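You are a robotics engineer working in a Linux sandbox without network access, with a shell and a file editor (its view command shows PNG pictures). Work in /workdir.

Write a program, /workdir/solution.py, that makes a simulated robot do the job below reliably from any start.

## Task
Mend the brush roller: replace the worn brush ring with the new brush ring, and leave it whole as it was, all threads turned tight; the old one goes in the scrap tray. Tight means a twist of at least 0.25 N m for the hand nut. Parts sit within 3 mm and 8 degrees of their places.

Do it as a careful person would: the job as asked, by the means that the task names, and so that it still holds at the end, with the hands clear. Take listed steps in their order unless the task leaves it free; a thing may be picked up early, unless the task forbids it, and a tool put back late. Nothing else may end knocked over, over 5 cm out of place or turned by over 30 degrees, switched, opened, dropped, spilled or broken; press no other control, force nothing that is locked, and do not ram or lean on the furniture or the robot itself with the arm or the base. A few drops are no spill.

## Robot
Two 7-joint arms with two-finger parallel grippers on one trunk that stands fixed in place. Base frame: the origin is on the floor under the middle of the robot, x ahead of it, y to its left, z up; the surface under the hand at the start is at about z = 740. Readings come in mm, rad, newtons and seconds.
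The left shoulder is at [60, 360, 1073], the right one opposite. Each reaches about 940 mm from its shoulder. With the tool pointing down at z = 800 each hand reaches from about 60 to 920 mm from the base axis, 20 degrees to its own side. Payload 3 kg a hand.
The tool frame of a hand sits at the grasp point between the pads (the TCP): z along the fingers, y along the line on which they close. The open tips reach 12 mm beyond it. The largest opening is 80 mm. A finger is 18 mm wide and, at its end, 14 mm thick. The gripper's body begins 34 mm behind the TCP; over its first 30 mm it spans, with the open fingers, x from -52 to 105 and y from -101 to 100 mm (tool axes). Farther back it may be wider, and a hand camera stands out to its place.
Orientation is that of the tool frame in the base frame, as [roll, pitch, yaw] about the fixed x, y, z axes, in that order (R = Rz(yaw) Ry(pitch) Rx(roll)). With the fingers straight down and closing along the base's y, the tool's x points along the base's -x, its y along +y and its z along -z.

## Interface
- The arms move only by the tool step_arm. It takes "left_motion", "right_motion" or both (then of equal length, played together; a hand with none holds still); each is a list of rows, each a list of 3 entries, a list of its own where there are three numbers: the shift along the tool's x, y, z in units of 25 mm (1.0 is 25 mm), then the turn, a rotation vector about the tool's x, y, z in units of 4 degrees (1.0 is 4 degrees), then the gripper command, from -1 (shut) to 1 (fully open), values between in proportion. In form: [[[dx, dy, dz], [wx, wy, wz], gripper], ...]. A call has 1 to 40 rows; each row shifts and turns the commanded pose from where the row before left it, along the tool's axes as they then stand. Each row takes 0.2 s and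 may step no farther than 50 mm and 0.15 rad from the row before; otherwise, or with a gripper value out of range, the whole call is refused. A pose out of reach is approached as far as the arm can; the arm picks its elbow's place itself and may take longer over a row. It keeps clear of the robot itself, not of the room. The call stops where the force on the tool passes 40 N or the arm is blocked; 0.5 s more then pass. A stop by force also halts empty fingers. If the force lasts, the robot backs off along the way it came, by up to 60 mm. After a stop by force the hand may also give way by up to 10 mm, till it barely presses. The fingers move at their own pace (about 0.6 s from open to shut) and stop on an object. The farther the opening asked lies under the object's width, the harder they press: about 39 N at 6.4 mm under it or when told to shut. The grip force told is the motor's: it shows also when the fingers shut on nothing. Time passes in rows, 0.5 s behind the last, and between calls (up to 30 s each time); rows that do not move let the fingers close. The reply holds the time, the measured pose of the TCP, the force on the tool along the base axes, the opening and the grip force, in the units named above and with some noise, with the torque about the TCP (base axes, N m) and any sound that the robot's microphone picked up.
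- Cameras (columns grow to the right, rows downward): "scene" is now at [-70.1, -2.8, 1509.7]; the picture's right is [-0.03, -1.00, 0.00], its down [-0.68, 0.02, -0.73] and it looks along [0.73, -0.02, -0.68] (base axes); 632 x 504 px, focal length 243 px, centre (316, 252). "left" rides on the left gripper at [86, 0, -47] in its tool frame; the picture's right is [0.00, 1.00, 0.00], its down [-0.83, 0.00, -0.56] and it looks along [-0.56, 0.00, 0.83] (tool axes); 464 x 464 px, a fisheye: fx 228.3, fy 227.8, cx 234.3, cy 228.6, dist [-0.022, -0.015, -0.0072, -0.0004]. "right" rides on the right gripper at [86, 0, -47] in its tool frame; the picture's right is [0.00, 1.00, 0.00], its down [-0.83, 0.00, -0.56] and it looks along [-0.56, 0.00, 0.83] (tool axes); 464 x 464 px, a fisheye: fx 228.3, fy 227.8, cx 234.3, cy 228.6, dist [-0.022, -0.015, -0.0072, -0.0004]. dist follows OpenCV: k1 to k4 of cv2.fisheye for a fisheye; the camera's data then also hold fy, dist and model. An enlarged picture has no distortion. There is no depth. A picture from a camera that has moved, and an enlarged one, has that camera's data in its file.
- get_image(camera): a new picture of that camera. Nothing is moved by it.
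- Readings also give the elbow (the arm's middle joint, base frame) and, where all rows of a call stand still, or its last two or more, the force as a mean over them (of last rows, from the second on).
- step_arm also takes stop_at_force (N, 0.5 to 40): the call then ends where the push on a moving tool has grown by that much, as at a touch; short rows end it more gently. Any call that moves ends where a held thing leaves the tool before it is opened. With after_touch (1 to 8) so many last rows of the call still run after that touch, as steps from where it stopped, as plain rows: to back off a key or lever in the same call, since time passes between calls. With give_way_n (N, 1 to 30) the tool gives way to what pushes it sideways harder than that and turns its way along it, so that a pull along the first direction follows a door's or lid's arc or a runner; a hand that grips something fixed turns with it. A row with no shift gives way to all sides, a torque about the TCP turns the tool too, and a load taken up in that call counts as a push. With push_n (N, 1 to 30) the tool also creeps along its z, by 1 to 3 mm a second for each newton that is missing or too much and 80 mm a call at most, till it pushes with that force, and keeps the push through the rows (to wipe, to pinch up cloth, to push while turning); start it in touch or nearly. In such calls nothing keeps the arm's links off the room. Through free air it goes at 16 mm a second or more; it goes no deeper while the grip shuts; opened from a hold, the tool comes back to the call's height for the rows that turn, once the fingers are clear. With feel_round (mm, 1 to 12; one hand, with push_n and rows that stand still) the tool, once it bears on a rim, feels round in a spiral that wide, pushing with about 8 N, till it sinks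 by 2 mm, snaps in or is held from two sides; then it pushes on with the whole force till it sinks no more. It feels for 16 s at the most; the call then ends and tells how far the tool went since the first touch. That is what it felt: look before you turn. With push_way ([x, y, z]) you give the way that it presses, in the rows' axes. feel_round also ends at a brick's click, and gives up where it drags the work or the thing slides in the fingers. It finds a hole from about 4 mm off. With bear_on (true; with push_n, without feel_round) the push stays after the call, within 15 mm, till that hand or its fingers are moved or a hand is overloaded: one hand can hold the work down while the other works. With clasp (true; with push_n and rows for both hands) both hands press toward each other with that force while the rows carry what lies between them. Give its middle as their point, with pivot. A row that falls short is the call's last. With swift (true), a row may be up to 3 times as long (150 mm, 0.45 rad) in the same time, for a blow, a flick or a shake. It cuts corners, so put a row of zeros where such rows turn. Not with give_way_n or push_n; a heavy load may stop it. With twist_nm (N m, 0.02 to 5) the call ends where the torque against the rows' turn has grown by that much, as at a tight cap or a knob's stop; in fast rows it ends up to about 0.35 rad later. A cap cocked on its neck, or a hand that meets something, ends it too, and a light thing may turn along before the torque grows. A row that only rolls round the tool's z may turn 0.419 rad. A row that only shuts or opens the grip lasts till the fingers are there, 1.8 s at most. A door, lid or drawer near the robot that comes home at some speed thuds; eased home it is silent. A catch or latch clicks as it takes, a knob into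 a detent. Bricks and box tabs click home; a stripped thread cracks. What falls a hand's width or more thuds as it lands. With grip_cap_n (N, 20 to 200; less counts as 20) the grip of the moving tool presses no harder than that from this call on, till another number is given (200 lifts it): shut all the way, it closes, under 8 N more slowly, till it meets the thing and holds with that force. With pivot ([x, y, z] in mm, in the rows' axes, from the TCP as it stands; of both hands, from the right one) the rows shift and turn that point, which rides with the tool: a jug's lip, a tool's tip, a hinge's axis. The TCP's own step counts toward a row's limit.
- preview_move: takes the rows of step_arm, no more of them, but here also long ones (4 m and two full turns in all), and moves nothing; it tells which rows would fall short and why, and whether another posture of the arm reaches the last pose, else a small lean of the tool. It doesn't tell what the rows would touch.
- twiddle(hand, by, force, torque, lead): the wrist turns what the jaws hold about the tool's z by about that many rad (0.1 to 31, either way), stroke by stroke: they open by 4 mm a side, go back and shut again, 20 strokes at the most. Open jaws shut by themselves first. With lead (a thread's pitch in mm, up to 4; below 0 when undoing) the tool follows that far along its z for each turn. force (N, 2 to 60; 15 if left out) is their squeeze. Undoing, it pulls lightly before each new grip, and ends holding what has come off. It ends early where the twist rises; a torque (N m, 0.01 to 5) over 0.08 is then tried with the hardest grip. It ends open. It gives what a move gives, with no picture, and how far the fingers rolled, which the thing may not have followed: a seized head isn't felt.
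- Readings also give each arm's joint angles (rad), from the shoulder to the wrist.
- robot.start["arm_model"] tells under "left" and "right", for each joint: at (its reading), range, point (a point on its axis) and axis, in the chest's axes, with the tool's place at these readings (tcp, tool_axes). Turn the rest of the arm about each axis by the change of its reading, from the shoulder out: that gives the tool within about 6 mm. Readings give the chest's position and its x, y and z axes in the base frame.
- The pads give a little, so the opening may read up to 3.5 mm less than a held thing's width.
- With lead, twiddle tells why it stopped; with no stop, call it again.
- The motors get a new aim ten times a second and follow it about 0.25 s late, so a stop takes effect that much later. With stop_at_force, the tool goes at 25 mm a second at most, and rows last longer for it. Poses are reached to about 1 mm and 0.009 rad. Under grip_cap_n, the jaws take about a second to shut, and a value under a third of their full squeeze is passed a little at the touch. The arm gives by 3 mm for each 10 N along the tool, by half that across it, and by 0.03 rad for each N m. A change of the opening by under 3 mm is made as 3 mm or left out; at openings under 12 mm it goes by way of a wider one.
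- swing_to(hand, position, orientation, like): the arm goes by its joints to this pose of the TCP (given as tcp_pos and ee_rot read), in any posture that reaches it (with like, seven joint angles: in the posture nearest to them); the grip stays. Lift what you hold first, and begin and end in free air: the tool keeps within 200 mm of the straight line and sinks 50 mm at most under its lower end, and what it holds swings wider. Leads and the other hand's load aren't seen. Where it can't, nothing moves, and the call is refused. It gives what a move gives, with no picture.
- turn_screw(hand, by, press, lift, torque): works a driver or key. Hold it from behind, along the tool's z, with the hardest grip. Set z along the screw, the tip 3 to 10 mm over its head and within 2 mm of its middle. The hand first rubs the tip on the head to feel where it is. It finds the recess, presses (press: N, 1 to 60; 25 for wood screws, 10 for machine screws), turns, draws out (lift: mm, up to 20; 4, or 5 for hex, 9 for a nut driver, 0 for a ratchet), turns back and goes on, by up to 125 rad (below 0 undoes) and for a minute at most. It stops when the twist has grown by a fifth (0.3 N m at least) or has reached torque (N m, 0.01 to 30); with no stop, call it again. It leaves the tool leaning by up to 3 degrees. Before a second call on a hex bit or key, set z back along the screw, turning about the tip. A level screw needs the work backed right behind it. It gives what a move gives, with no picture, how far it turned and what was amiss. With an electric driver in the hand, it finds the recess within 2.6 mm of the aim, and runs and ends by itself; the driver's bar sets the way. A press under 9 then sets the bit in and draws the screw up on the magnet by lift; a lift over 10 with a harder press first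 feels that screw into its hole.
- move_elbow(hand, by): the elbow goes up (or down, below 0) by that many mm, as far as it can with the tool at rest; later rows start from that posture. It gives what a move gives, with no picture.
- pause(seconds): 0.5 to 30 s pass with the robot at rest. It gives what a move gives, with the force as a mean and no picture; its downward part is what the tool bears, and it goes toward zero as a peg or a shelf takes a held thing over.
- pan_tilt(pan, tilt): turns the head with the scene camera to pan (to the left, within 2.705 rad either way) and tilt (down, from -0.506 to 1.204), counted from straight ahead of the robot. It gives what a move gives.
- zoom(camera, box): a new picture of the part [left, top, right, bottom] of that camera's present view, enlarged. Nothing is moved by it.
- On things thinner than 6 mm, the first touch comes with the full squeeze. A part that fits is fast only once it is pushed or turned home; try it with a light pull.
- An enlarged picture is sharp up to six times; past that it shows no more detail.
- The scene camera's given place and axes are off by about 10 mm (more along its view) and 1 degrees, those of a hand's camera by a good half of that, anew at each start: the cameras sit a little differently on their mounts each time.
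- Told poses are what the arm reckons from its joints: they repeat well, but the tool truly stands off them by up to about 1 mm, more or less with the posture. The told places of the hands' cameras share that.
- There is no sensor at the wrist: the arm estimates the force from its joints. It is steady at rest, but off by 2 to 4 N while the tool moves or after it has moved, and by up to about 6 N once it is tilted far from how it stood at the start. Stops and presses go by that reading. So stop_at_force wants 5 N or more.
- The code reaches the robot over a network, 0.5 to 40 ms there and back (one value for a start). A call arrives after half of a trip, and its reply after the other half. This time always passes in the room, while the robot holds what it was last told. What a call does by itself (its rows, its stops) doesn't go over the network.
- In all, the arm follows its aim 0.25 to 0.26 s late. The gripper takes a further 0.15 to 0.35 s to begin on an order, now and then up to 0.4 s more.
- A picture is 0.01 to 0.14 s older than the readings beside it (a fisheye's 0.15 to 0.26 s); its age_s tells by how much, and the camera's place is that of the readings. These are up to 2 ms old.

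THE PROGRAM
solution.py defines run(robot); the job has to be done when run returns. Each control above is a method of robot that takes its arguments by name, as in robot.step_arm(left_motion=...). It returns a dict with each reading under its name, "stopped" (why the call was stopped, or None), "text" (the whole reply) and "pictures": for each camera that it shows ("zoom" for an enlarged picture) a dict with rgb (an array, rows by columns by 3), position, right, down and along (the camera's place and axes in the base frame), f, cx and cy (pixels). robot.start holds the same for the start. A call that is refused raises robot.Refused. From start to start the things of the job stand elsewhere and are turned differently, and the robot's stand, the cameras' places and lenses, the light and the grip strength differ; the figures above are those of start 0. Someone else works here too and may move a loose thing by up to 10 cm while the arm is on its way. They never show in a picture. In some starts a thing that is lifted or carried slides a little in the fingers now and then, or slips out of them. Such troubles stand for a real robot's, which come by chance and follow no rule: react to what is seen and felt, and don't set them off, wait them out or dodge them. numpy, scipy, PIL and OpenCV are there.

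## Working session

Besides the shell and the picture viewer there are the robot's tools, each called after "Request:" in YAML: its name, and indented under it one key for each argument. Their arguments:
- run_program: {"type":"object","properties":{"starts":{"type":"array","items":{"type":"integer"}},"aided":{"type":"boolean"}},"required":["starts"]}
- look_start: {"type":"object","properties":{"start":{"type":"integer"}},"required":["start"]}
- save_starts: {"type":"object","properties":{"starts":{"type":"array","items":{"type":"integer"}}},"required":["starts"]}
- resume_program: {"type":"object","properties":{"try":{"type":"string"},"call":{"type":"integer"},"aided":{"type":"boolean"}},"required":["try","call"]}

Start 0 reads:
clock: 0.0
left_tcp_pos: [569.0, 283.6, 1148.0]
left_ee_rot: [-3.142, -0.002, -3.14]
left_ft_force: [0.0, 0.0, 0.0]
left_moment: [0.0, 0.0, 0.0]
left_finger_gap: 80.0
left_finger_force: 0.0
left_joint angles: [0.094, -0.145, 0.052, 2.035, 0.009, 1.251, 0.143]
left_elbow: [96.1, 352.0, 1398.1]
right_tcp_pos: [534.9, -154.6, 1166.3]
right_ee_rot: [-3.141, 0.0, -3.141]
right_ft_force: [0.0, 0.0, 0.0]
right_moment: [0.0, 0.0, 0.0]
right_finger_gap: 80.0
right_finger_force: 0.1
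right_joint angles: [0.304, -0.141, 0.099, 1.983, 0.014, 1.299, 0.398]
right_elbow: [93.0, -341.1, 1397.2]
chest position: [0.1, -0.0, 1073.0]
chest axes: [[1.0, 0.0, 0.0], [0.0, 1.0, 0.0], [0.0, 0.0, 1.0]]
head pan, tilt: [-0.03, 0.75]
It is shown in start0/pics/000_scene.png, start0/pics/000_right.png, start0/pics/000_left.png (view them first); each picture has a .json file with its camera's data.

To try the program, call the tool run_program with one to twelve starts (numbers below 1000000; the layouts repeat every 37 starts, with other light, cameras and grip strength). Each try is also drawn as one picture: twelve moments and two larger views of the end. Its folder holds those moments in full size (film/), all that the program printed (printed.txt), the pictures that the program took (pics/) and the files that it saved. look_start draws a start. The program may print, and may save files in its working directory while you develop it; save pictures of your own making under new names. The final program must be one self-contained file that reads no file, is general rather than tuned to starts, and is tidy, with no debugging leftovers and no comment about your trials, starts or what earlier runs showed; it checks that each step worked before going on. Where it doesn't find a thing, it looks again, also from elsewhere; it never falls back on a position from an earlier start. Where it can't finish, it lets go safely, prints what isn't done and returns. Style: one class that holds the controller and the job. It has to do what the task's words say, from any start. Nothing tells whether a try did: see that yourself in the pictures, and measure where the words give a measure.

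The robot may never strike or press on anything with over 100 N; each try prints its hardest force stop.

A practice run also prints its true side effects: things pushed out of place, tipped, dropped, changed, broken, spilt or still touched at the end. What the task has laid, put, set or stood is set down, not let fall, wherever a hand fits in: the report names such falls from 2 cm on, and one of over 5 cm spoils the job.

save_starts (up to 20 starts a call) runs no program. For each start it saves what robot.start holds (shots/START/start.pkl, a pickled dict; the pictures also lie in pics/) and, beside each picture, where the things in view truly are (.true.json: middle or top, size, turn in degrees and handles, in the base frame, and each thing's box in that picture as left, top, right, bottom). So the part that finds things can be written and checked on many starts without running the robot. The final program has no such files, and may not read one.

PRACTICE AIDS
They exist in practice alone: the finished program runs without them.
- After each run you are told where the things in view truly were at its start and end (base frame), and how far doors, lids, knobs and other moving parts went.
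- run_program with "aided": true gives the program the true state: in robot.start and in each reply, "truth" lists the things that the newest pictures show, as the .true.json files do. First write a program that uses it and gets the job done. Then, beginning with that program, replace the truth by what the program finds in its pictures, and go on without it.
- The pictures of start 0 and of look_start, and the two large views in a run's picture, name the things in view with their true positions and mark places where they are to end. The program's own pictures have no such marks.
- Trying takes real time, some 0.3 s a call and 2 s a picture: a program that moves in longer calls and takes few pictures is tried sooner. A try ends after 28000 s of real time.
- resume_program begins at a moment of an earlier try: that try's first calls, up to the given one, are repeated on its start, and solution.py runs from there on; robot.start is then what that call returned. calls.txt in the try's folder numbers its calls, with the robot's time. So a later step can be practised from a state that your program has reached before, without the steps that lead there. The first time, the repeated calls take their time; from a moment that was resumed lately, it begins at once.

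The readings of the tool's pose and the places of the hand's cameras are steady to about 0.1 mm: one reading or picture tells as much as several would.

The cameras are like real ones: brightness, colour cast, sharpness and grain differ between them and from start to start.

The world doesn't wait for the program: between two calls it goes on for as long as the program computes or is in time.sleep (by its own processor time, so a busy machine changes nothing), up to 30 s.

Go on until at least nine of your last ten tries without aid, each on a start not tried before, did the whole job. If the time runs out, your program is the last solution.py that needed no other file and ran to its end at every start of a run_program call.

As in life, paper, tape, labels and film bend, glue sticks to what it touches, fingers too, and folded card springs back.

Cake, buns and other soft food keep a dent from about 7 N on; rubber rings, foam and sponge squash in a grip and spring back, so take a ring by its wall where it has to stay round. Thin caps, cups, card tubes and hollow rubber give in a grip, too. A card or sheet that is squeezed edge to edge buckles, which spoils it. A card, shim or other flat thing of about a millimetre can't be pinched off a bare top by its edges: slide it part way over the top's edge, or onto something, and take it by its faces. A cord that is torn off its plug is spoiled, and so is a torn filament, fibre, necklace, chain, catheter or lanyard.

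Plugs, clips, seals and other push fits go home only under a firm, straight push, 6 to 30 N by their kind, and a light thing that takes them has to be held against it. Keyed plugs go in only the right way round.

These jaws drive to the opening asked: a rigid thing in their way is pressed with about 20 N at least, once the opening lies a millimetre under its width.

```bash
cd /workdir; ls -laR . | head -50; cat start0/pics/*.json; nproc; free -g; python3 -c "import cv2, numpy, scipy; print(cv2.__version__, numpy.__version__, scipy.__version__)"
```

```text
.:
total 16
drwxr-xr-x  4 agent agent 4096 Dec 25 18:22 .
drwxr-xr-x 22 root  root  4096 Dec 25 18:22 ..
drwxr-xr-x  2 agent agent 4096 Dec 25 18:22 pics
drwxr-xr-x  3 agent agent 4096 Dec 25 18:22 start0

./pics:
total 8
drwxr-xr-x 2 agent agent 4096 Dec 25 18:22 .
drwxr-xr-x 4 agent agent 4096 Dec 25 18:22 ..

./start0:
total 12
drwxr-xr-x 3 agent agent 4096 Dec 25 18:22 .
drwxr-xr-x 4 agent agent 4096 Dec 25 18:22 ..
drwxr-xr-x 2 agent agent 4096 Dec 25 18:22 pics

./start0/pics:
total 1104
drwxr-xr-x 2 agent agent   4096 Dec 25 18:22 .
drwxr-xr-x 3 agent agent   4096 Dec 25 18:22 ..
-rw-r--r-- 1 agent agent    271 Jan  1  1970 000_left.json
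-rw-r--r-- 1 agent agent 342612 Jan  1  1970 000_left.png
-rw-r--r-- 1 agent agent    272 Jan  1  1970 000_right.json
-rw-r--r-- 1 agent agent 284878 Jan  1  1970 000_right.png
-rw-r--r-- 1 agent agent    196 Jan  1  1970 000_scene.json
-rw-r--r-- 1 agent agent 475756 Jan  1  1970 000_scene.png
{"position": [483.4, 283.1, 1196.1], "right": [-0.0021, 1.0, -0.0008], "down": [0.8272, 0.0021, 0.5619], "along": [0.5619, 0.0005, -0.8272], "f": 228.3, "cx": 234.3, "cy": 228.6, "fy": 227.8, "dist": [-0.022, -0.015, -0.0072, -0.0004], "model": "fisheye", "age_s": 0.217}{"position": [448.7, -155.7, 1214.0], "right": [-0.0015, 1.0, -0.0006], "down": [0.8267, 0.0016, 0.5626], "along": [0.5626, 0.0004, -0.8267], "f": 228.3, "cx": 234.3, "cy": 228.6, "fy": 227.8, "dist": [-0.022, -0.015, -0.0072, -0.0004], "model": "fisheye", "age_s": 0.222}{"position": [-70.1, -2.8, 1509.7], "right": [-0.0302, -0.9995, 0.0], "down": [-0.6812, 0.0206, -0.7318], "along": [0.7315, -0.0221, -0.6815], "f": 243.0, "cx": 316.0, "cy": 252.0, "age_s": 0.037}2
               total        used        free      shared  buff/cache   available
Mem:               3           0           3           0           0           3
Swap:              0           0           0
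4.12.0 2.3.5 1.16.1
```

View /workdir/start0/pics/000_scene.png

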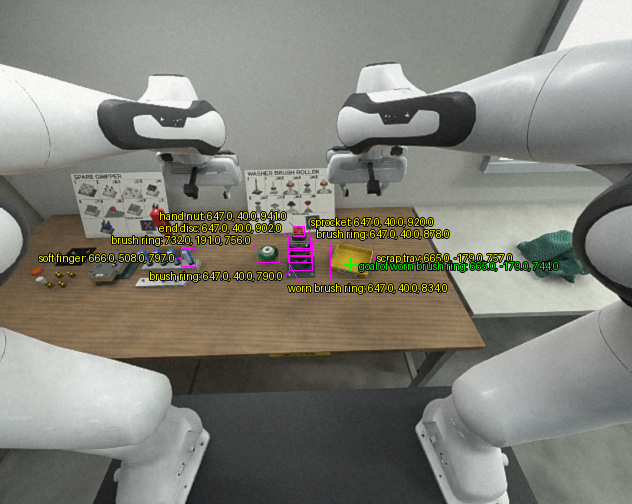

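View /workdir/start0/pics/000_right.png

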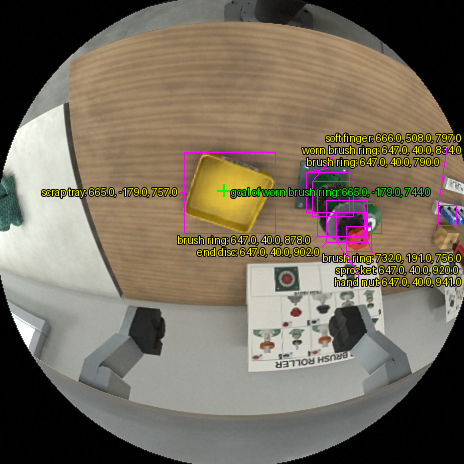

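View /workdir/start0/pics/000_left.png

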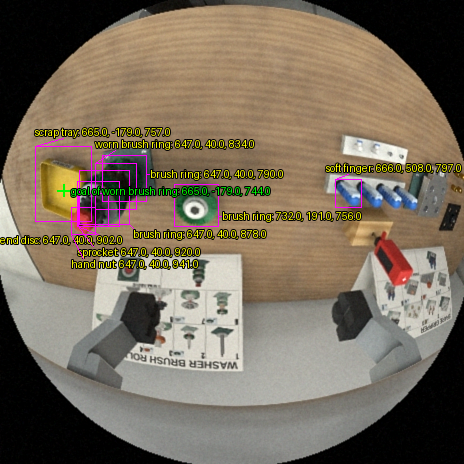

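Request:
save_starts:
  starts: [0,1,2,3,4,5,6,7,8,9,10,11,12,13,14,15,16,17,18,19]

```text
shots/0: start.pkl, pics/000_scene.true.json, pics/000_right.true.json, pics/000_left.true.json
shots/1: start.pkl, pics/000_scene.true.json, pics/000_right.true.json, pics/000_left.true.json
shots/2: start.pkl, pics/000_scene.true.json, pics/000_right.true.json, pics/000_left.true.json
shots/3: start.pkl, pics/000_scene.true.json, pics/000_right.true.json, pics/000_left.true.json
shots/4: start.pkl, pics/000_scene.true.json, pics/000_right.true.json, pics/000_left.true.json
shots/5: start.pkl, pics/000_scene.true.json, pics/000_right.true.json, pics/000_left.true.json
shots/6: start.pkl, pics/000_scene.true.json, pics/000_right.true.json, pics/000_left.true.json
shots/7: start.pkl, pics/000_scene.true.json, pics/000_right.true.json, pics/000_left.true.json
shots/8: start.pkl, pics/000_scene.true.json, pics/000_right.true.json, pics/000_left.true.json
shots/9: start.pkl, pics/000_scene.true.json, pics/000_right.true.json, pics/000_left.true.json
shots/10: start.pkl, pics/000_scene.true.json, pics/000_right.true.json, pics/000_left.true.json
shots/11: start.pkl, pics/000_scene.true.json, pics/000_right.true.json, pics/000_left.true.json
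shots/12: start.pkl, pics/000_scene.true.json, pics/000_right.true.json, pics/000_left.true.json
shots/13: start.pkl, pics/000_scene.true.json, pics/000_right.true.json, pics/000_left.true.json
shots/14: start.pkl, pics/000_scene.true.json, pics/000_right.true.json, pics/000_left.true.json
shots/15: start.pkl, pics/000_scene.true.json, pics/000_right.true.json, pics/000_left.true.json
shots/16: start.pkl, pics/000_scene.true.json, pics/000_right.true.json, pics/000_left.true.json
shots/17: start.pkl, pics/000_scene.true.json, pics/000_right.true.json, pics/000_left.true.json
shots/18: start.pkl, pics/000_scene.true.json, pics/000_right.true.json, pics/000_left.true.json
shots/19: start.pkl, pics/000_scene.true.json, pics/000_right.true.json, pics/000_left.true.json
```

Request:
look_start:
  start: 1

```text
clock: 0.0
left_tcp_pos: [543.6, 289.0, 1231.8]
left_ee_rot: [-3.142, -0.002, -3.138]
left_ft_force: [0.0, 0.0, 0.0]
left_moment: [0.0, 0.0, 0.0]
left_finger_gap: 80.0
left_finger_force: 0.0
left_joint angles: [0.061, -0.223, 0.075, 1.904, 0.017, 1.463, 0.134]
left_elbow: [69.9, 353.0, 1398.9]
right_tcp_pos: [647.7, -155.3, 1198.8]
right_ee_rot: [3.14, -0.002, -3.141]
right_ft_force: [0.0, 0.0, 0.0]
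right_moment: [0.0, 0.0, 0.0]
right_finger_gap: 80.0
right_finger_force: 0.1
right_joint angles: [0.262, 0.201, 0.082, 1.482, -0.016, 1.461, 0.346]
right_elbow: [197.1, -316.0, 1366.1]
chest position: [-0.0, 0.1, 1073.1]
chest axes: [[1.0, 0.0004, 0.0], [-0.0004, 1.0, 0.0], [0.0, 0.0, 1.0]]
head pan, tilt: [0.068, 0.735]
pictures: runs/002_start1/pics/000_scene.png, runs/002_start1/pics/000_right.png, runs/002_start1/pics/000_left.png
```

```bash
cd /workdir; ls shots/0 shots/0/pics; cat shots/0/pics/000_scene.true.json; echo; python3 -c "
import pickle
d=pickle.load(open('shots/0/start.pkl','rb'))
for k,v in d.items():
    if k!='pictures': print(k,':',v)
for k,v in d['pictures'].items(): print(k, {a:(b if a!='rgb' else b.shape) for a,b in v.items()})
"
```

```text
shots/0:
pics
start.pkl

shots/0/pics:
000_left.json
000_left.png
000_left.true.json
000_right.json
000_right.png
000_right.true.json
000_scene.json
000_scene.png
000_scene.true.json
{"time_s": 0.0, "things": [{"name": "brush ring", "centre": [647.0, 40.0, 790.0], "size": [94.0, 94.0, 32.0], "yaw": -90.0, "tilt": 0, "foot_top_z": [774.0, 806.0], "box": [289, 256, 312, 270]}, {"name": "brush ring", "centre": [732.0, 191.0, 756.0], "size": [94.0, 94.0, 32.0], "yaw": 142.0, "tilt": 0, "foot_top_z": [740.0, 772.0], "box": [257, 245, 279, 262]}, {"name": "brush ring", "centre": [647.0, 40.0, 878.0], "size": [94.0, 94.0, 32.0], "yaw": -90.0, "tilt": 0, "foot_top_z": [862.0, 894.0], "box": [287, 241, 312, 255]}, {"name": "end disc", "centre": [647.0, 40.0, 902.0], "size": [84.0, 84.0, 16.0], "yaw": -90.0, "tilt": 0, "foot_top_z": [894.0, 910.0], "box": [288, 235, 310, 248]}, {"name": "sprocket", "centre": [647.0, 40.0, 920.0], "size": [56.0, 56.0, 20.0], "yaw": -90.0, "tilt": 0, "foot_top_z": [910.0, 930.0], "box":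 [291, 233, 307, 243]}, {"name": "hand nut", "centre": [647.0, 40.0, 941.0], "size": [41.0, 41.0, 23.0], "yaw": -90.0, "tilt": 0, "foot_top_z": [930.0, 953.0], "box": [293, 226, 304, 236]}, {"name": "worn brush ring", "centre": [647.0, 40.0, 834.0], "size": [94.0, 94.0, 32.0], "yaw": -90.0, "tilt": 0, "foot_top_z": [818.0, 850.0], "box": [288, 250, 311, 262]}, {"name": "scrap tray", "top": [665.0, -179.0, 744.0], "size": [154.0, 144.0], "yaw": -111.0}, {"name": "soft finger", "centre": [666.0, 508.0, 797.0], "size": [27.0, 28.0, 98.0], "yaw": -90.0, "tilt": 0, "foot_top_z": [748.0, 846.0], "box": [181, 248, 195, 266]}, {"name": "scrap tray", "centre": [665.0, -179.0, 757.0], "size": [160.0, 150.0, 35.0], "yaw": -111.0, "tilt": 0, "foot_top_z": [740.0, 775.0], "box": [330, 243, 373, 279]}]}
stopped : None
text : clock: 0.0
left_tcp_pos: [569.0, 283.6, 1148.0]
left_ee_rot: [-3.142, -0.002, -3.14]
left_ft_force: [0.0, 0.0, 0.0]
left_moment: [0.0, 0.0, 0.0]
left_finger_gap: 80.0
left_finger_force: 0.0
left_joint angles: [0.094, -0.145, 0.052, 2.035, 0.009, 1.251, 0.143]
left_elbow: [96.1, 352.0, 1398.1]
right_tcp_pos: [534.9, -154.6, 1166.3]
right_ee_rot: [-3.141, 0.0, -3.141]
right_ft_force: [0.0, 0.0, 0.0]
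right_moment: [0.0, 0.0, 0.0]
right_finger_gap: 80.0
right_finger_force: 0.1
right_joint angles: [0.304, -0.141, 0.099, 1.983, 0.014, 1.299, 0.398]
right_elbow: [93.0, -341.1, 1397.2]
chest position: [0.1, -0.0, 1073.0]
chest axes: [[1.0, 0.0, 0.0], [0.0, 1.0, 0.0], [0.0, 0.0, 1.0]]
head pan, tilt: [-0.03, 0.75]
clock : 0.0
left_tcp_pos : [569.0, 283.6, 1148.0]
left_ee_rot : [-3.142, -0.002, -3.14]
left_ft_force : [0.0, 0.0, 0.0]
left_moment : [0.0, 0.0, 0.0]
left_finger_gap : 80.0
left_finger_force : 0.0
left_joint angles : [0.094, -0.145, 0.052, 2.035, 0.009, 1.251, 0.143]
left_elbow : [96.1, 352.0, 1398.1]
right_tcp_pos : [534.9, -154.6, 1166.3]
right_ee_rot : [-3.141, 0.0, -3.141]
right_ft_force : [0.0, 0.0, 0.0]
right_moment : [0.0, 0.0, 0.0]
right_finger_gap : 80.0
right_finger_force : 0.1
right_joint angles : [0.304, -0.141, 0.099, 1.983, 0.014, 1.299, 0.398]
right_elbow : [93.0, -341.1, 1397.2]
chest position : [0.1, -0.0, 1073.0]
chest axes : [[1.0, 0.0, 0.0], [0.0, 1.0, 0.0], [0.0, 0.0, 1.0]]
head pan, tilt : [-0.03, 0.75]
arm_model : {'left': {'at': [0.09372, -0.14416, 0.05201, 2.03418, 0.00855, 1.25227, 0.14347], 'range': [[-2.86234, 2.86234], [-1.72788, 1.72788], [-2.86234, 2.86234], [0.10472, 3.03687], [-2.86234, 2.86234], [-0.57596, 3.12414], [-3.64774, 2.07694]], 'point': [[60.0, 360.0, 0.0], [60.0, 360.0, 0.0], [14.8, 364.2, 312.7], [95.6, 352.3, 324.6], [482.0, 296.1, 282.3], [482.0, 296.1, 282.3], [569.0, 283.6, 175.2]], 'axis': [[0.0, 0.0, -1.0], [0.0936, 0.9956, 0.0], [0.143, -0.0134, -0.9896], [0.1447, 0.9894, 0.0075], [-0.9398, 0.1351, 0.314], [0.1421, 0.9899, -0.0006], [0.001, 0.0005, 1.0]], 'slides': [False, False, False, False, False, False, False], 'tcp': [568.9, 283.5, 75.2], 'tool_axes': [[-1.0, -0.0009, 0.001], [-0.0009, 1.0, -0.0005], [-0.001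, -0.0005, -1.0]]}, 'right': {'at': [0.30369, -0.14067, 0.09861, 1.98357, 0.01414, 1.29835, 0.39724], 'range': [[-2.86234, 2.86234], [-1.72788, 1.72788], [-2.86234, 2.86234], [0.10472, 3.03687], [-2.86234, 2.86234], [-0.57596, 3.12414], [-3.64774, 2.07694]], 'point': [[60.0, -360.0, 0.0], [60.0, -360.0, 0.0], [17.7, -373.2, 312.9], [92.9, -341.2, 324.4], [453.9, -188.4, 300.4], [453.9, -188.4, 300.4], [535.0, -154.3, 193.4]], 'axis': [[0.0, 0.0, 1.0], [-0.299, 0.9543, 0.0], [-0.1338, -0.0419, 0.9901], [-0.3906, 0.9205, -0.0138], [0.888, 0.3727, -0.2693], [-0.3871, 0.922, -0.0002], [-0.0001, -0.0003, -1.0]], 'slides': [False, False, False, False, False, False, False], 'tcp': [535.0, -154.4, 93.4], 'tool_axes': [[-1.0, -0.0002, 0.0001], [-0.0002, 1.0, -0.0003], [-0.0001, -0.0003, -1.0]]}}
scene {'position': array([ -70.1,   -2.8, 1509.7]), 'right': array([-0.0302, -0.9995,  0.    ]), 'down': array([-0.6812,  0.0206, -0.7318]), 'along': array([ 0.7315, -0.0221, -0.6815]), 'f': 243.0, 'cx': 316.0, 'cy': 252.0, 'age_s': 0.037, 'rgb': (504, 632, 3)}
right {'position': array([ 448.7, -155.7, 1214. ]), 'right': array([-1.5e-03,  1.0e+00, -6.0e-04]), 'down': array([0.8267, 0.0016, 0.5626]), 'along': array([ 5.626e-01,  4.000e-04, -8.267e-01]), 'f': 228.3, 'cx': 234.3, 'cy': 228.6, 'fy': 227.8, 'dist': array([-0.022 , -0.015 , -0.0072, -0.0004]), 'model': 'fisheye', 'age_s': 0.222, 'rgb': (464, 464, 3)}
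left {'position': array([ 483.4,  283.1, 1196.1]), 'right': array([-2.1e-03,  1.0e+00, -8.0e-04]), 'down': array([0.8272, 0.0021, 0.5619]), 'along': array([ 5.619e-01,  5.000e-04, -8.272e-01]), 'f': 228.3, 'cx': 234.3, 'cy': 228.6, 'fy': 227.8, 'dist': array([-0.022 , -0.015 , -0.0072, -0.0004]), 'model': 'fisheye', 'age_s': 0.217, 'rgb': (464, 464, 3)}
```

View /workdir/runs/002_start1/pics/000_scene.png

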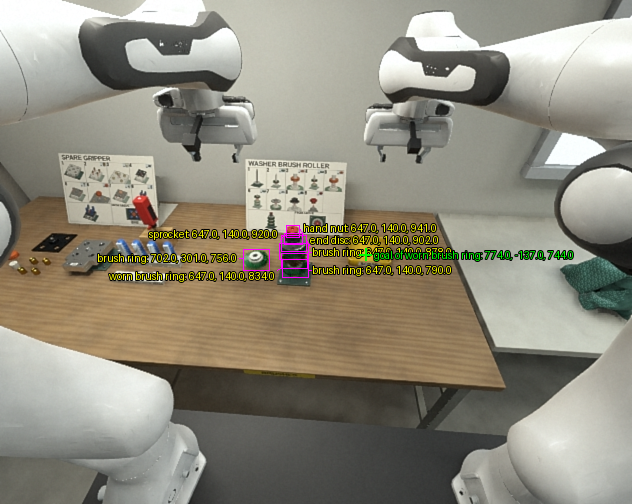

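Request:
save_starts:
  starts: [20,21,22,23,24,25,26,27,28,29,30,31,32,33,34,35,36]

```text
shots/20: start.pkl, pics/000_scene.true.json, pics/000_right.true.json, pics/000_left.true.json
shots/21: start.pkl, pics/000_scene.true.json, pics/000_right.true.json, pics/000_left.true.json
shots/22: start.pkl, pics/000_scene.true.json, pics/000_right.true.json, pics/000_left.true.json
shots/23: start.pkl, pics/000_scene.true.json, pics/000_right.true.json, pics/000_left.true.json
shots/24: start.pkl, pics/000_scene.true.json, pics/000_right.true.json, pics/000_left.true.json
shots/25: start.pkl, pics/000_scene.true.json, pics/000_right.true.json, pics/000_left.true.json
shots/26: start.pkl, pics/000_scene.true.json, pics/000_right.true.json, pics/000_left.true.json
shots/27: start.pkl, pics/000_scene.true.json, pics/000_right.true.json, pics/000_left.true.json
shots/28: start.pkl, pics/000_scene.true.json, pics/000_right.true.json, pics/000_left.true.json
shots/29: start.pkl, pics/000_scene.true.json, pics/000_right.true.json, pics/000_left.true.json
shots/30: start.pkl, pics/000_scene.true.json, pics/000_right.true.json, pics/000_left.true.json
shots/31: start.pkl, pics/000_scene.true.json, pics/000_right.true.json, pics/000_left.true.json
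shots/32: start.pkl, pics/000_scene.true.json, pics/000_right.true.json, pics/000_left.true.json
shots/33: start.pkl, pics/000_scene.true.json, pics/000_right.true.json, pics/000_left.true.json
shots/34: start.pkl, pics/000_scene.true.json, pics/000_right.true.json, pics/000_left.true.json
shots/35: start.pkl, pics/000_scene.true.json, pics/000_right.true.json, pics/000_left.true.json
shots/36: start.pkl, pics/000_scene.true.json, pics/000_right.true.json, pics/000_left.true.json
```

```bash
cd /workdir; python3 -c "
import json,pickle
for s in range(37):
    th={}
    for c in ['scene','left','right']:
        for t in json.load(open(f'shots/{s}/pics/000_{c}.true.json'))['things']:
            if 'centre' in t: th[(t['name'],tuple(t['centre']))]=t
    d=pickle.load(open(f'shots/{s}/start.pkl','rb'))
    print(s, d['left_tcp_pos'], d['right_tcp_pos'])
    print('    ', '; '.join(f'{k[0]} {[int(x) for x in k[1]]} {t[\"yaw\"]:.0f}' + (str(t['size']) if 'tray' in k[0] else '') for k,t in sorted(th.items())))
"
```

```text
0 [569.0, 283.6, 1148.0] [534.9, -154.6, 1166.3]
     brush ring [647, 40, 790] -90; brush ring [647, 40, 878] -90; brush ring [732, 191, 756] 142; end disc [647, 40, 902] -90; hand nut [647, 40, 941] -90; scrap tray [665, -179, 757] -111[160.0, 150.0, 35.0]; soft finger [666, 508, 797] -90; sprocket [647, 40, 920] -90; worn brush ring [647, 40, 834] -90
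1 [543.6, 289.0, 1231.8] [647.7, -155.3, 1198.8]
     brush ring [647, 140, 790] -90; brush ring [647, 140, 878] -90; brush ring [702, 301, 756] -113; end disc [647, 140, 902] -90; hand nut [647, 140, 941] -90; sprocket [647, 140, 920] -90; worn brush ring [647, 140, 834] -90
2 [556.4, 212.5, 1209.4] [596.0, -359.4, 1148.1]
     brush ring [647, -60, 790] -90; brush ring [647, -60, 878] -90; brush ring [721, 229, 756] -131; end disc [647, -60, 902] -90; hand nut [647, -60, 941] -90; scrap tray [653, -269, 757] -56[160.0, 150.0, 35.0]; sprocket [647, -60, 920] -90; worn brush ring [647, -60, 834] -90
3 [484.5, -33.1, 1156.3] [466.7, -430.9, 1219.7]
     brush ring [517, -126, 756] -76; brush ring [647, -260, 790] -90; brush ring [647, -260, 878] -90; end disc [647, -260, 902] -90; hand nut [647, -260, 941] -90; sprocket [647, -260, 920] -90; worn brush ring [647, -260, 834] -90
4 [504.8, 240.9, 1151.2] [532.9, -296.8, 1200.3]
     brush ring [690, 252, 756] -100; brush ring [697, -10, 790] -90; brush ring [697, -10, 878] -90; end disc [697, -10, 902] -90; hand nut [697, -10, 941] -90; sprocket [697, -10, 920] -90; worn brush ring [697, -10, 834] -90
5 [498.9, 159.4, 1201.2] [640.1, -254.9, 1178.2]
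     brush ring [597, -10, 790] -90; brush ring [597, -10, 878] -90; brush ring [649, 204, 756] -148; end disc [597, -10, 902] -90; hand nut [597, -10, 941] -90; scrap tray [639, -270, 757] -91[160.0, 150.0, 35.0]; sprocket [597, -10, 920] -90; worn brush ring [597, -10, 834] -90
6 [518.7, 184.3, 1149.3] [497.5, -151.1, 1161.8]
     brush ring [633, 228, 756] -159; brush ring [647, 40, 790] -90; brush ring [647, 40, 878] -90; end disc [647, 40, 902] -90; hand nut [647, 40, 941] -90; sprocket [647, 40, 920] -90; worn brush ring [647, 40, 834] -90
7 [649.3, 193.7, 1133.9] [612.9, -336.6, 1237.3]
     brush ring [633, 123, 756] 94; brush ring [697, -10, 790] -90; brush ring [697, -10, 878] -90; end disc [697, -10, 902] -90; hand nut [697, -10, 941] -90; soft finger [716, 458, 797] -90; sprocket [697, -10, 920] -90; worn brush ring [697, -10, 834] -90
8 [498.2, 255.0, 1220.7] [564.1, -149.7, 1175.9]
     brush ring [747, 90, 790] -90; brush ring [747, 90, 878] -90; brush ring [803, 363, 756] -170; end disc [747, 90, 902] -90; hand nut [747, 90, 941] -90; sprocket [747, 90, 920] -90; worn brush ring [747, 90, 834] -90
9 [533.5, 251.9, 1178.5] [596.2, -231.9, 1163.6]
     brush ring [647, 40, 790] -90; brush ring [647, 40, 878] -90; brush ring [717, 256, 756] 38; end disc [647, 40, 902] -90; hand nut [647, 40, 941] -90; scrap tray [676, -153, 757] -93[160.0, 150.0, 35.0]; sprocket [647, 40, 920] -90; worn brush ring [647, 40, 834] -90
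10 [474.3, 218.8, 1141.7] [543.4, -220.0, 1218.5]
     brush ring [747, 40, 790] -90; brush ring [747, 40, 878] -90; brush ring [806, 369, 756] -100; end disc [747, 40, 902] -90; hand nut [747, 40, 941] -90; sprocket [747, 40, 920] -90; worn brush ring [747, 40, 834] -90
11 [469.4, 297.6, 1164.6] [563.4, -221.2, 1171.3]
     brush ring [609, 243, 756] 161; brush ring [697, 90, 790] -90; brush ring [697, 90, 878] -90; end disc [697, 90, 902] -90; hand nut [697, 90, 941] -90; sprocket [697, 90, 920] -90; worn brush ring [697, 90, 834] -90
12 [602.0, 233.7, 1214.0] [607.9, -321.0, 1149.0]
     brush ring [681, 191, 756] 139; brush ring [697, -10, 790] -90; brush ring [697, -10, 878] -90; end disc [697, -10, 902] -90; hand nut [697, -10, 941] -90; scrap tray [723, -289, 757] -93[160.0, 150.0, 35.0]; sprocket [697, -10, 920] -90; worn brush ring [697, -10, 834] -90
13 [545.5, 151.1, 1171.6] [638.6, -249.5, 1152.9]
     brush ring [747, -60, 790] -90; brush ring [747, -60, 878] -90; brush ring [812, 224, 756] 18; end disc [747, -60, 902] -90; hand nut [747, -60, 941] -90; scrap tray [832, -275, 757] -60[160.0, 150.0, 35.0]; sprocket [747, -60, 920] -90; worn brush ring [747, -60, 834] -90
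14 [465.5, 246.3, 1137.7] [476.6, -224.5, 1150.1]
     brush ring [544, 177, 756] 0; brush ring [647, 40, 790] -90; brush ring [647, 40, 878] -90; end disc [647, 40, 902] -90; hand nut [647, 40, 941] -90; scrap tray [676, -205, 757] -57[160.0, 150.0, 35.0]; sprocket [647, 40, 920] -90; worn brush ring [647, 40, 834] -90
15 [562.9, 333.6, 1162.6] [554.1, -139.6, 1228.5]
     brush ring [747, 90, 790] -90; brush ring [747, 90, 878] -90; brush ring [813, 447, 756] -100; end disc [747, 90, 902] -90; hand nut [747, 90, 941] -90; sprocket [747, 90, 920] -90; worn brush ring [747, 90, 834] -90
16 [599.0, 193.1, 1205.9] [547.9, -238.5, 1184.8]
     brush ring [565, 59, 756] -48; brush ring [747, 40, 790] -90; brush ring [747, 40, 878] -90; end disc [747, 40, 902] -90; hand nut [747, 40, 941] -90; sprocket [747, 40, 920] -90; worn brush ring [747, 40, 834] -90
17 [577.2, 192.5, 1145.8] [529.5, -285.3, 1177.1]
     air elbow [621, 382, 764] -90; air elbow [621, 430, 764] -90; brush ring [697, -110, 790] -90; brush ring [697, -110, 878] -90; brush ring [709, 93, 756] -62; electric cross screwdriver [816, 460, 899] -90; end disc [697, -110, 902] -90; hand nut [697, -110, 941] -90; soft finger [716, 358, 797] -90; soft finger [716, 416, 797] -90; sprocket [697, -110, 920] -90; worn brush ring [697, -110, 834] -90
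18 [551.4, 261.0, 1175.2] [543.6, -200.1, 1130.1]
     brush ring [747, 90, 790] -90; brush ring [747, 90, 878] -90; brush ring [748, 245, 756] 105; end disc [747, 90, 902] -90; hand nut [747, 90, 941] -90; sprocket [747, 90, 920] -90; worn brush ring [747, 90, 834] -90
19 [609.2, 306.1, 1224.8] [501.9, -238.5, 1151.9]
     brush ring [520, 282, 756] 18; brush ring [647, 40, 790] -90; brush ring [647, 40, 878] -90; end disc [647, 40, 902] -90; hand nut [647, 40, 941] -90; sprocket [647, 40, 920] -90; worn brush ring [647, 40, 834] -90
20 [571.4, 312.3, 1145.3] [538.4, -215.0, 1217.2]
     brush ring [797, 90, 790] -90; brush ring [797, 90, 878] -90; brush ring [820, 215, 756] 124; end disc [797, 90, 902] -90; hand nut [797, 90, 941] -90; sprocket [797, 90, 920] -90; worn brush ring [797, 90, 834] -90
21 [611.3, 320.6, 1154.6] [633.9, -182.4, 1151.0]Traceback (most recent call last):
  File "<string>", line 10, in <module>
    print('    ', '; '.join(f'{k[0]} {[int(x) for x in k[1]]} {t["yaw"]:.0f}' + (str(t['size']) if 'tray' in k[0] else '') for k,t in sorted(th.items())))
                  ~~~~~~~~~^^^^^^^^^^^^^^^^^^^^^^^^^^^^^^^^^^^^^^^^^^^^^^^^^^^^^^^^^^^^^^^^^^^^^^^^^^^^^^^^^^^^^^^^^^^^^^^^^^^^^^^^^^^^^^^^^^^^^^^^^^^^^^
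  File "<string>", line 10, in <genexpr>
    print('    ', '; '.join(f'{k[0]} {[int(x) for x in k[1]]} {t["yaw"]:.0f}' + (str(t['size']) if 'tray' in k[0] else '') for k,t in sorted(th.items())))
                                                               ~^^^^^^^
KeyError: 'yaw'
```

```bash
cd /workdir; python3 -c "
import json,pickle
for s in range(37):
    th={}
    for c in ['scene','left','right']:
        for t in json.load(open(f'shots/{s}/pics/000_{c}.true.json'))['things']:
            p=t.get('centre',t.get('top'))
            th[(t['name'],tuple(p))]=t
    ro=[k[1] for k in th if k[0]=='hand nut'][0]
    worn=[k[1][2] for k in th if k[0]=='worn brush ring']
    new=[k[1] for k in th if k[0]=='brush ring' and k[1][2]<770]
    tr=[(k[1][:2],t.get('yaw')) for k,t in th.items() if k[0]=='scrap tray'][:1]
    oth={k[0] for k in th}-{'hand nut','worn brush ring','brush ring','scrap tray','end disc','sprocket'}
    print(s,ro,worn,new,tr,oth)
"
cat > mont.py <<'E'
import sys,pickle,cv2,numpy as np
ims=[]
for s in map(int,sys.argv[2:]):
    d=pickle.load(open(f'shots/{s}/start.pkl','rb'))
    im=d['pictures']['scene']['rgb'][140:340,100:500,::-1].copy()
    im=cv2.resize(im,None,fx=1.5,fy=1.5,interpolation=cv2.INTER_CUBIC)
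    cv2.putText(im,str(s),(5,20),0,0.7,(0,0,255),2)
    ims.append(im)
while len(ims)%3: ims.append(ims[0]*0)
cv2.imwrite(sys.argv[1],np.vstack([np.hstack(ims[i:i+3]) for i in range(0,len(ims),3)]))
E
python3 mont.py m1.png 0 1 2 3 4 5 6 7 8 9 10 11
```

```text
0 (647.0, 40.0, 941.0) [834.0] [(732.0, 191.0, 756.0)] [((665.0, -179.0), -111.0)] {'soft finger'}
1 (647.0, 140.0, 941.0) [834.0] [(702.0, 301.0, 756.0)] [((774.0, -137.0), -92.0)] set()
2 (647.0, -60.0, 941.0) [834.0] [(721.0, 229.0, 756.0)] [((653.0, -269.0), -56.0)] set()
3 (647.0, -260.0, 941.0) [834.0] [(517.0, -126.0, 756.0)] [((718.0, -567.0), -87.0)] set()
4 (697.0, -10.0, 941.0) [834.0] [(690.0, 252.0, 756.0)] [((669.0, -285.0), -86.0)] set()
5 (597.0, -10.0, 941.0) [834.0] [(649.0, 204.0, 756.0)] [((639.0, -270.0), -91.0)] set()
6 (647.0, 40.0, 941.0) [834.0] [(633.0, 228.0, 756.0)] [((759.0, -225.0), -116.0)] set()
7 (697.0, -10.0, 941.0) [834.0] [(633.0, 123.0, 756.0)] [((749.0, -292.0), -111.0)] {'soft finger'}
8 (747.0, 90.0, 941.0) [834.0] [(803.0, 363.0, 756.0)] [((849.0, -98.0), -61.0)] set()
9 (647.0, 40.0, 941.0) [834.0] [(717.0, 256.0, 756.0)] [((676.0, -153.0), -93.0)] set()
10 (747.0, 40.0, 941.0) [834.0] [(806.0, 369.0, 756.0)] [((767.0, -166.0), -98.0)] set()
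11 (697.0, 90.0, 941.0) [834.0] [(609.0, 243.0, 756.0)] [((695.0, -99.0), -111.0)] set()
12 (697.0, -10.0, 941.0) [834.0] [(681.0, 191.0, 756.0)] [((723.0, -289.0), -93.0)] set()
13 (747.0, -60.0, 941.0) [834.0] [(812.0, 224.0, 756.0)] [((832.0, -275.0), -60.0)] set()
14 (647.0, 40.0, 941.0) [834.0] [(544.0, 177.0, 756.0)] [((676.0, -205.0), -57.0)] set()
15 (747.0, 90.0, 941.0) [834.0] [(813.0, 447.0, 756.0)] [((757.0, -138.0), -58.0)] set()
16 (747.0, 40.0, 941.0) [834.0] [(565.0, 59.0, 756.0)] [((717.0, -246.0), -83.0)] set()
17 (697.0, -110.0, 941.0) [834.0] [(709.0, 93.0, 756.0)] [((682.0, -290.0), -103.0)] {'soft finger', 'electric cross screwdriver', 'air elbow'}
18 (747.0, 90.0, 941.0) [834.0] [(748.0, 245.0, 756.0)] [((770.0, -110.0), -123.0)] set()
19 (647.0, 40.0, 941.0) [834.0] [(520.0, 282.0, 756.0)] [((719.0, -228.0), -87.0)] set()
20 (797.0, 90.0, 941.0) [834.0] [(820.0, 215.0, 756.0)] [((775.0, -215.0), -84.0)] set()
21 (647.0, 40.0, 941.0) [834.0] [(713.0, 310.0, 756.0)] [((765.0, -256.0), -126.0)] {'air elbow', 'soft finger', 'electric cross screwdriver', 'way bar (green end pushed in: it drives in; red: o'}
22 (697.0, -10.0, 941.0) [834.0] [(670.0, 223.0, 756.0)] [((702.0, -335.0), -117.0)] set()
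23 (597.0, 90.0, 941.0) [834.0] [(523.0, 257.0, 756.0)] [((723.0, -211.0), -108.0)] set()
24 (697.0, 90.0, 941.0) [834.0] [(849.0, 200.0, 756.0)] [((685.0, -164.0), -116.0)] {'soft finger'}
25 (647.0, 90.0, 941.0) [834.0] [(743.0, 296.0, 756.0)] [((619.0, -213.0), -88.0)] set()
26 (647.0, 40.0, 941.0) [834.0] [(640.0, 221.0, 756.0)] [((683.0, -153.0), -93.0)] set()
27 (697.0, 40.0, 941.0) [834.0] [(666.0, 235.0, 756.0)] [((793.0, -227.0), -84.0)] set()
28 (747.0, 40.0, 941.0) [834.0] [(704.0, 201.0, 756.0)] [((805.0, -287.0), -98.0)] set()
29 (697.0, -110.0, 941.0) [834.0] [(735.0, 130.0, 756.0)] [((777.0, -320.0), -95.0)] set()
30 (747.0, -10.0, 941.0) [834.0] [(669.0, 147.0, 756.0)] [((753.0, -337.0), -99.0)] {'soft finger', 'air elbow'}
31 (697.0, -110.0, 941.0) [834.0] [(745.0, 224.0, 756.0)] [((672.0, -288.0), -94.0)] {'soft finger'}
32 (697.0, 90.0, 941.0) [834.0] [(644.0, 458.0, 756.0)] [((731.0, -228.0), -85.0)] set()
33 (597.0, -10.0, 941.0) [834.0] [(592.0, 164.0, 756.0)] [((770.0, -274.0), -120.0)] set()
34 (797.0, 90.0, 941.0) [834.0] [(848.0, 214.0, 756.0)] [((808.0, -114.0), -117.0)] set()
35 (747.0, 40.0, 941.0) [834.0] [(722.0, 272.0, 756.0)] [((723.0, -185.0), -125.0)] set()
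36 (597.0, -10.0, 941.0) [834.0] [(648.0, 233.0, 756.0)] [((693.0, -286.0), -119.0)] set()
```

View /workdir/m1.png

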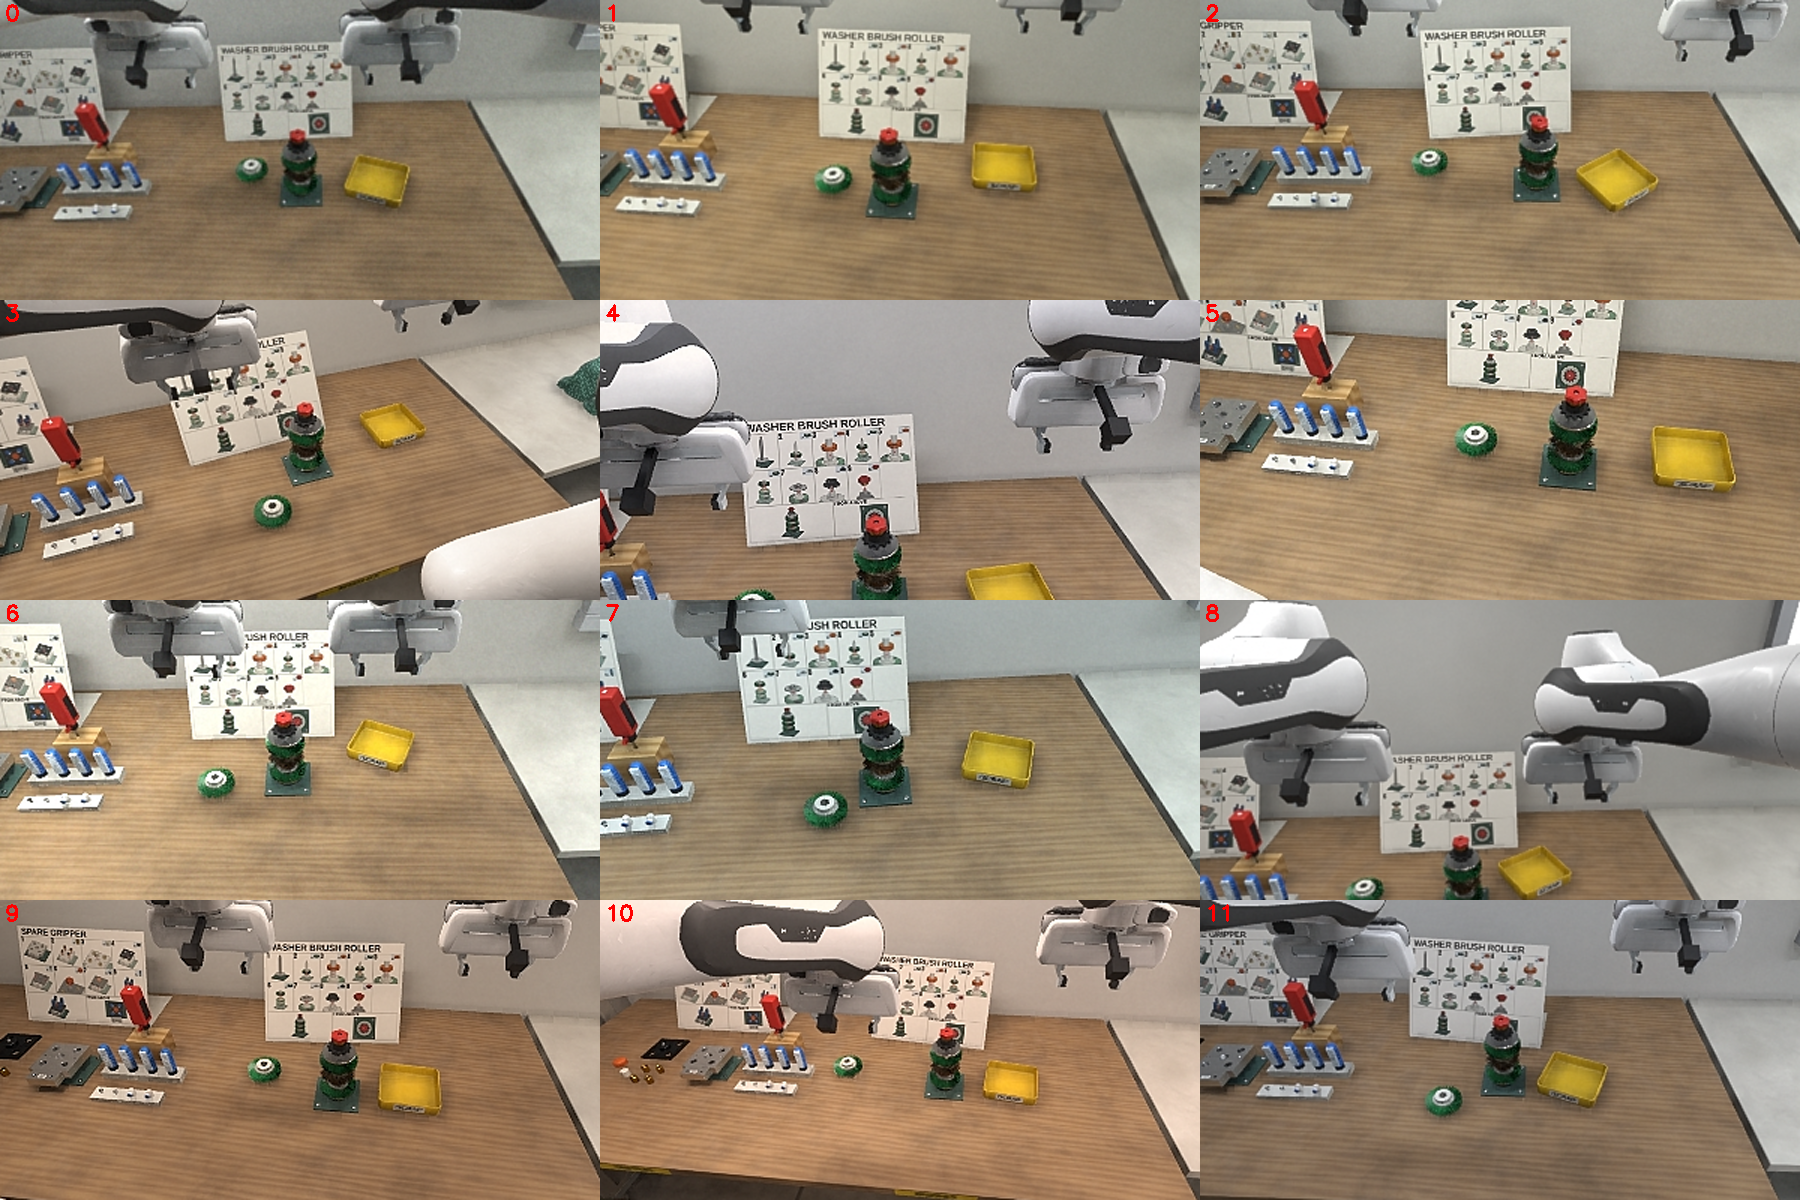

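```bash
cd /workdir; mkdir -p dev; cat > dev/base.py <<'E'
import numpy as np, cv2
from scipy.spatial.transform import Rotation as Rot

def down(yaw=0.0, pitch=0.0):
    """Tool pointing down, turned by yaw (rad) about base z, pitched about its own y."""
    return Rot.from_euler('z', yaw).as_matrix() @ np.diag([-1., 1., -1.]) @ Rot.from_euler('y', pitch).as_matrix()

class B:
    def __init__(s, robot):
        s.r = robot; s.last = robot.start; s.g = {'left':1.0,'right':1.0}; s.n=0
    def pose(s, h):
        return np.array(s.last[h+'_tcp_pos'],float), Rot.from_euler('xyz', s.last[h+'_ee_rot']).as_matrix()
    def rows(s, h, p, R, step=40, ang=0.13, g=None):
        p0,R0 = s.pose(h)
        if R is None: R=R0
        p=np.array(p,float)
        rv = Rot.from_matrix(R0.T@R).as_rotvec()
        n = max(1,int(np.ceil(max(np.linalg.norm(p-p0)/step, np.linalg.norm(rv)/ang))))
        rows=[];Rc=R0
        if g is not None: s.g[h]=g
        for i in range(n):
            d = Rc.T@((p-p0)/n)
            rows.append([list(d/25), list(np.degrees(rv/n)/4), s.g[h]])
            Rc = Rc@Rot.from_rotvec(rv/n).as_matrix()
        return rows
    def move(s,h,p,R=None,step=40,ang=0.13,g=None,**kw):
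        rows=s.rows(h,p,R,step,ang,g)
        for i in range(0,len(rows),40):
            s.last=s.r.step_arm(**{h+'_motion':rows[i:i+40]},**kw)
            if s.last['stopped']: break
        s.show(h,'move')
        return s.last
    def show(s,h,t=''):
        l=s.last
        print(t,h,'t',l['clock'],l[h+'_tcp_pos'],l[h+'_ee_rot'],'F',l[h+'_ft_force'],'M',l[h+'_moment'],'gap',l[h+'_finger_gap'],l[h+'_finger_force'],'stop',l['stopped'])
    def grip(s,h,g,**kw):
        s.g[h]=g
        s.last=s.r.step_arm(**{h+'_motion':[[[0,0,0],[0,0,0],g]]},**kw)
        s.show(h,'grip')
        return s.last
E
cat dev/base.py > solution.py; cat >> solution.py <<'E'
def run(robot):
    b=B(robot)
    r=robot.zoom(camera='scene',box=[240,160,345,245])
    print(r['text'])
    print({k:(v if k!='rgb' else v.shape) for k,v in r['pictures']['zoom'].items()})
    r=robot.zoom(camera='scene',box=[250,215,330,285])
    b.move('right',[500,-350,1150],down())
    r=b.move('left',[680,40,1080],down(0,-0.5))
    print(r['text'], r['pictures'].keys())
    r=robot.get_image(camera='left')
    print(r['text'])
    robot.zoom(camera='left',box=[130,100,340,310])
    b.move('left',[520,40,1080],down(0,0))
    b.move('left',[520,40,900],down(0,-0.5))
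    r=robot.get_image(camera='left')
    r=robot.zoom(camera='left',box=[130,100,340,330])
    print({k:(v if k!='rgb' else v.shape) for k,v in r['pictures']['zoom'].items()})
    b.move('left',[520,40,1030],down(0,0))
    b.move('left',[647,40,1030],down(0,0))
    r=robot.get_image(camera='left')
    r=robot.zoom(camera='left',box=[160,150,310,300])
    b.move('left',[732,191,1030],down(0,0))
    b.move('left',[732,191,850],down(0,0))
    r=robot.get_image(camera='left')
    r=robot.zoom(camera='left',box=[150,140,320,310])
E
```

```text
(no output)
```

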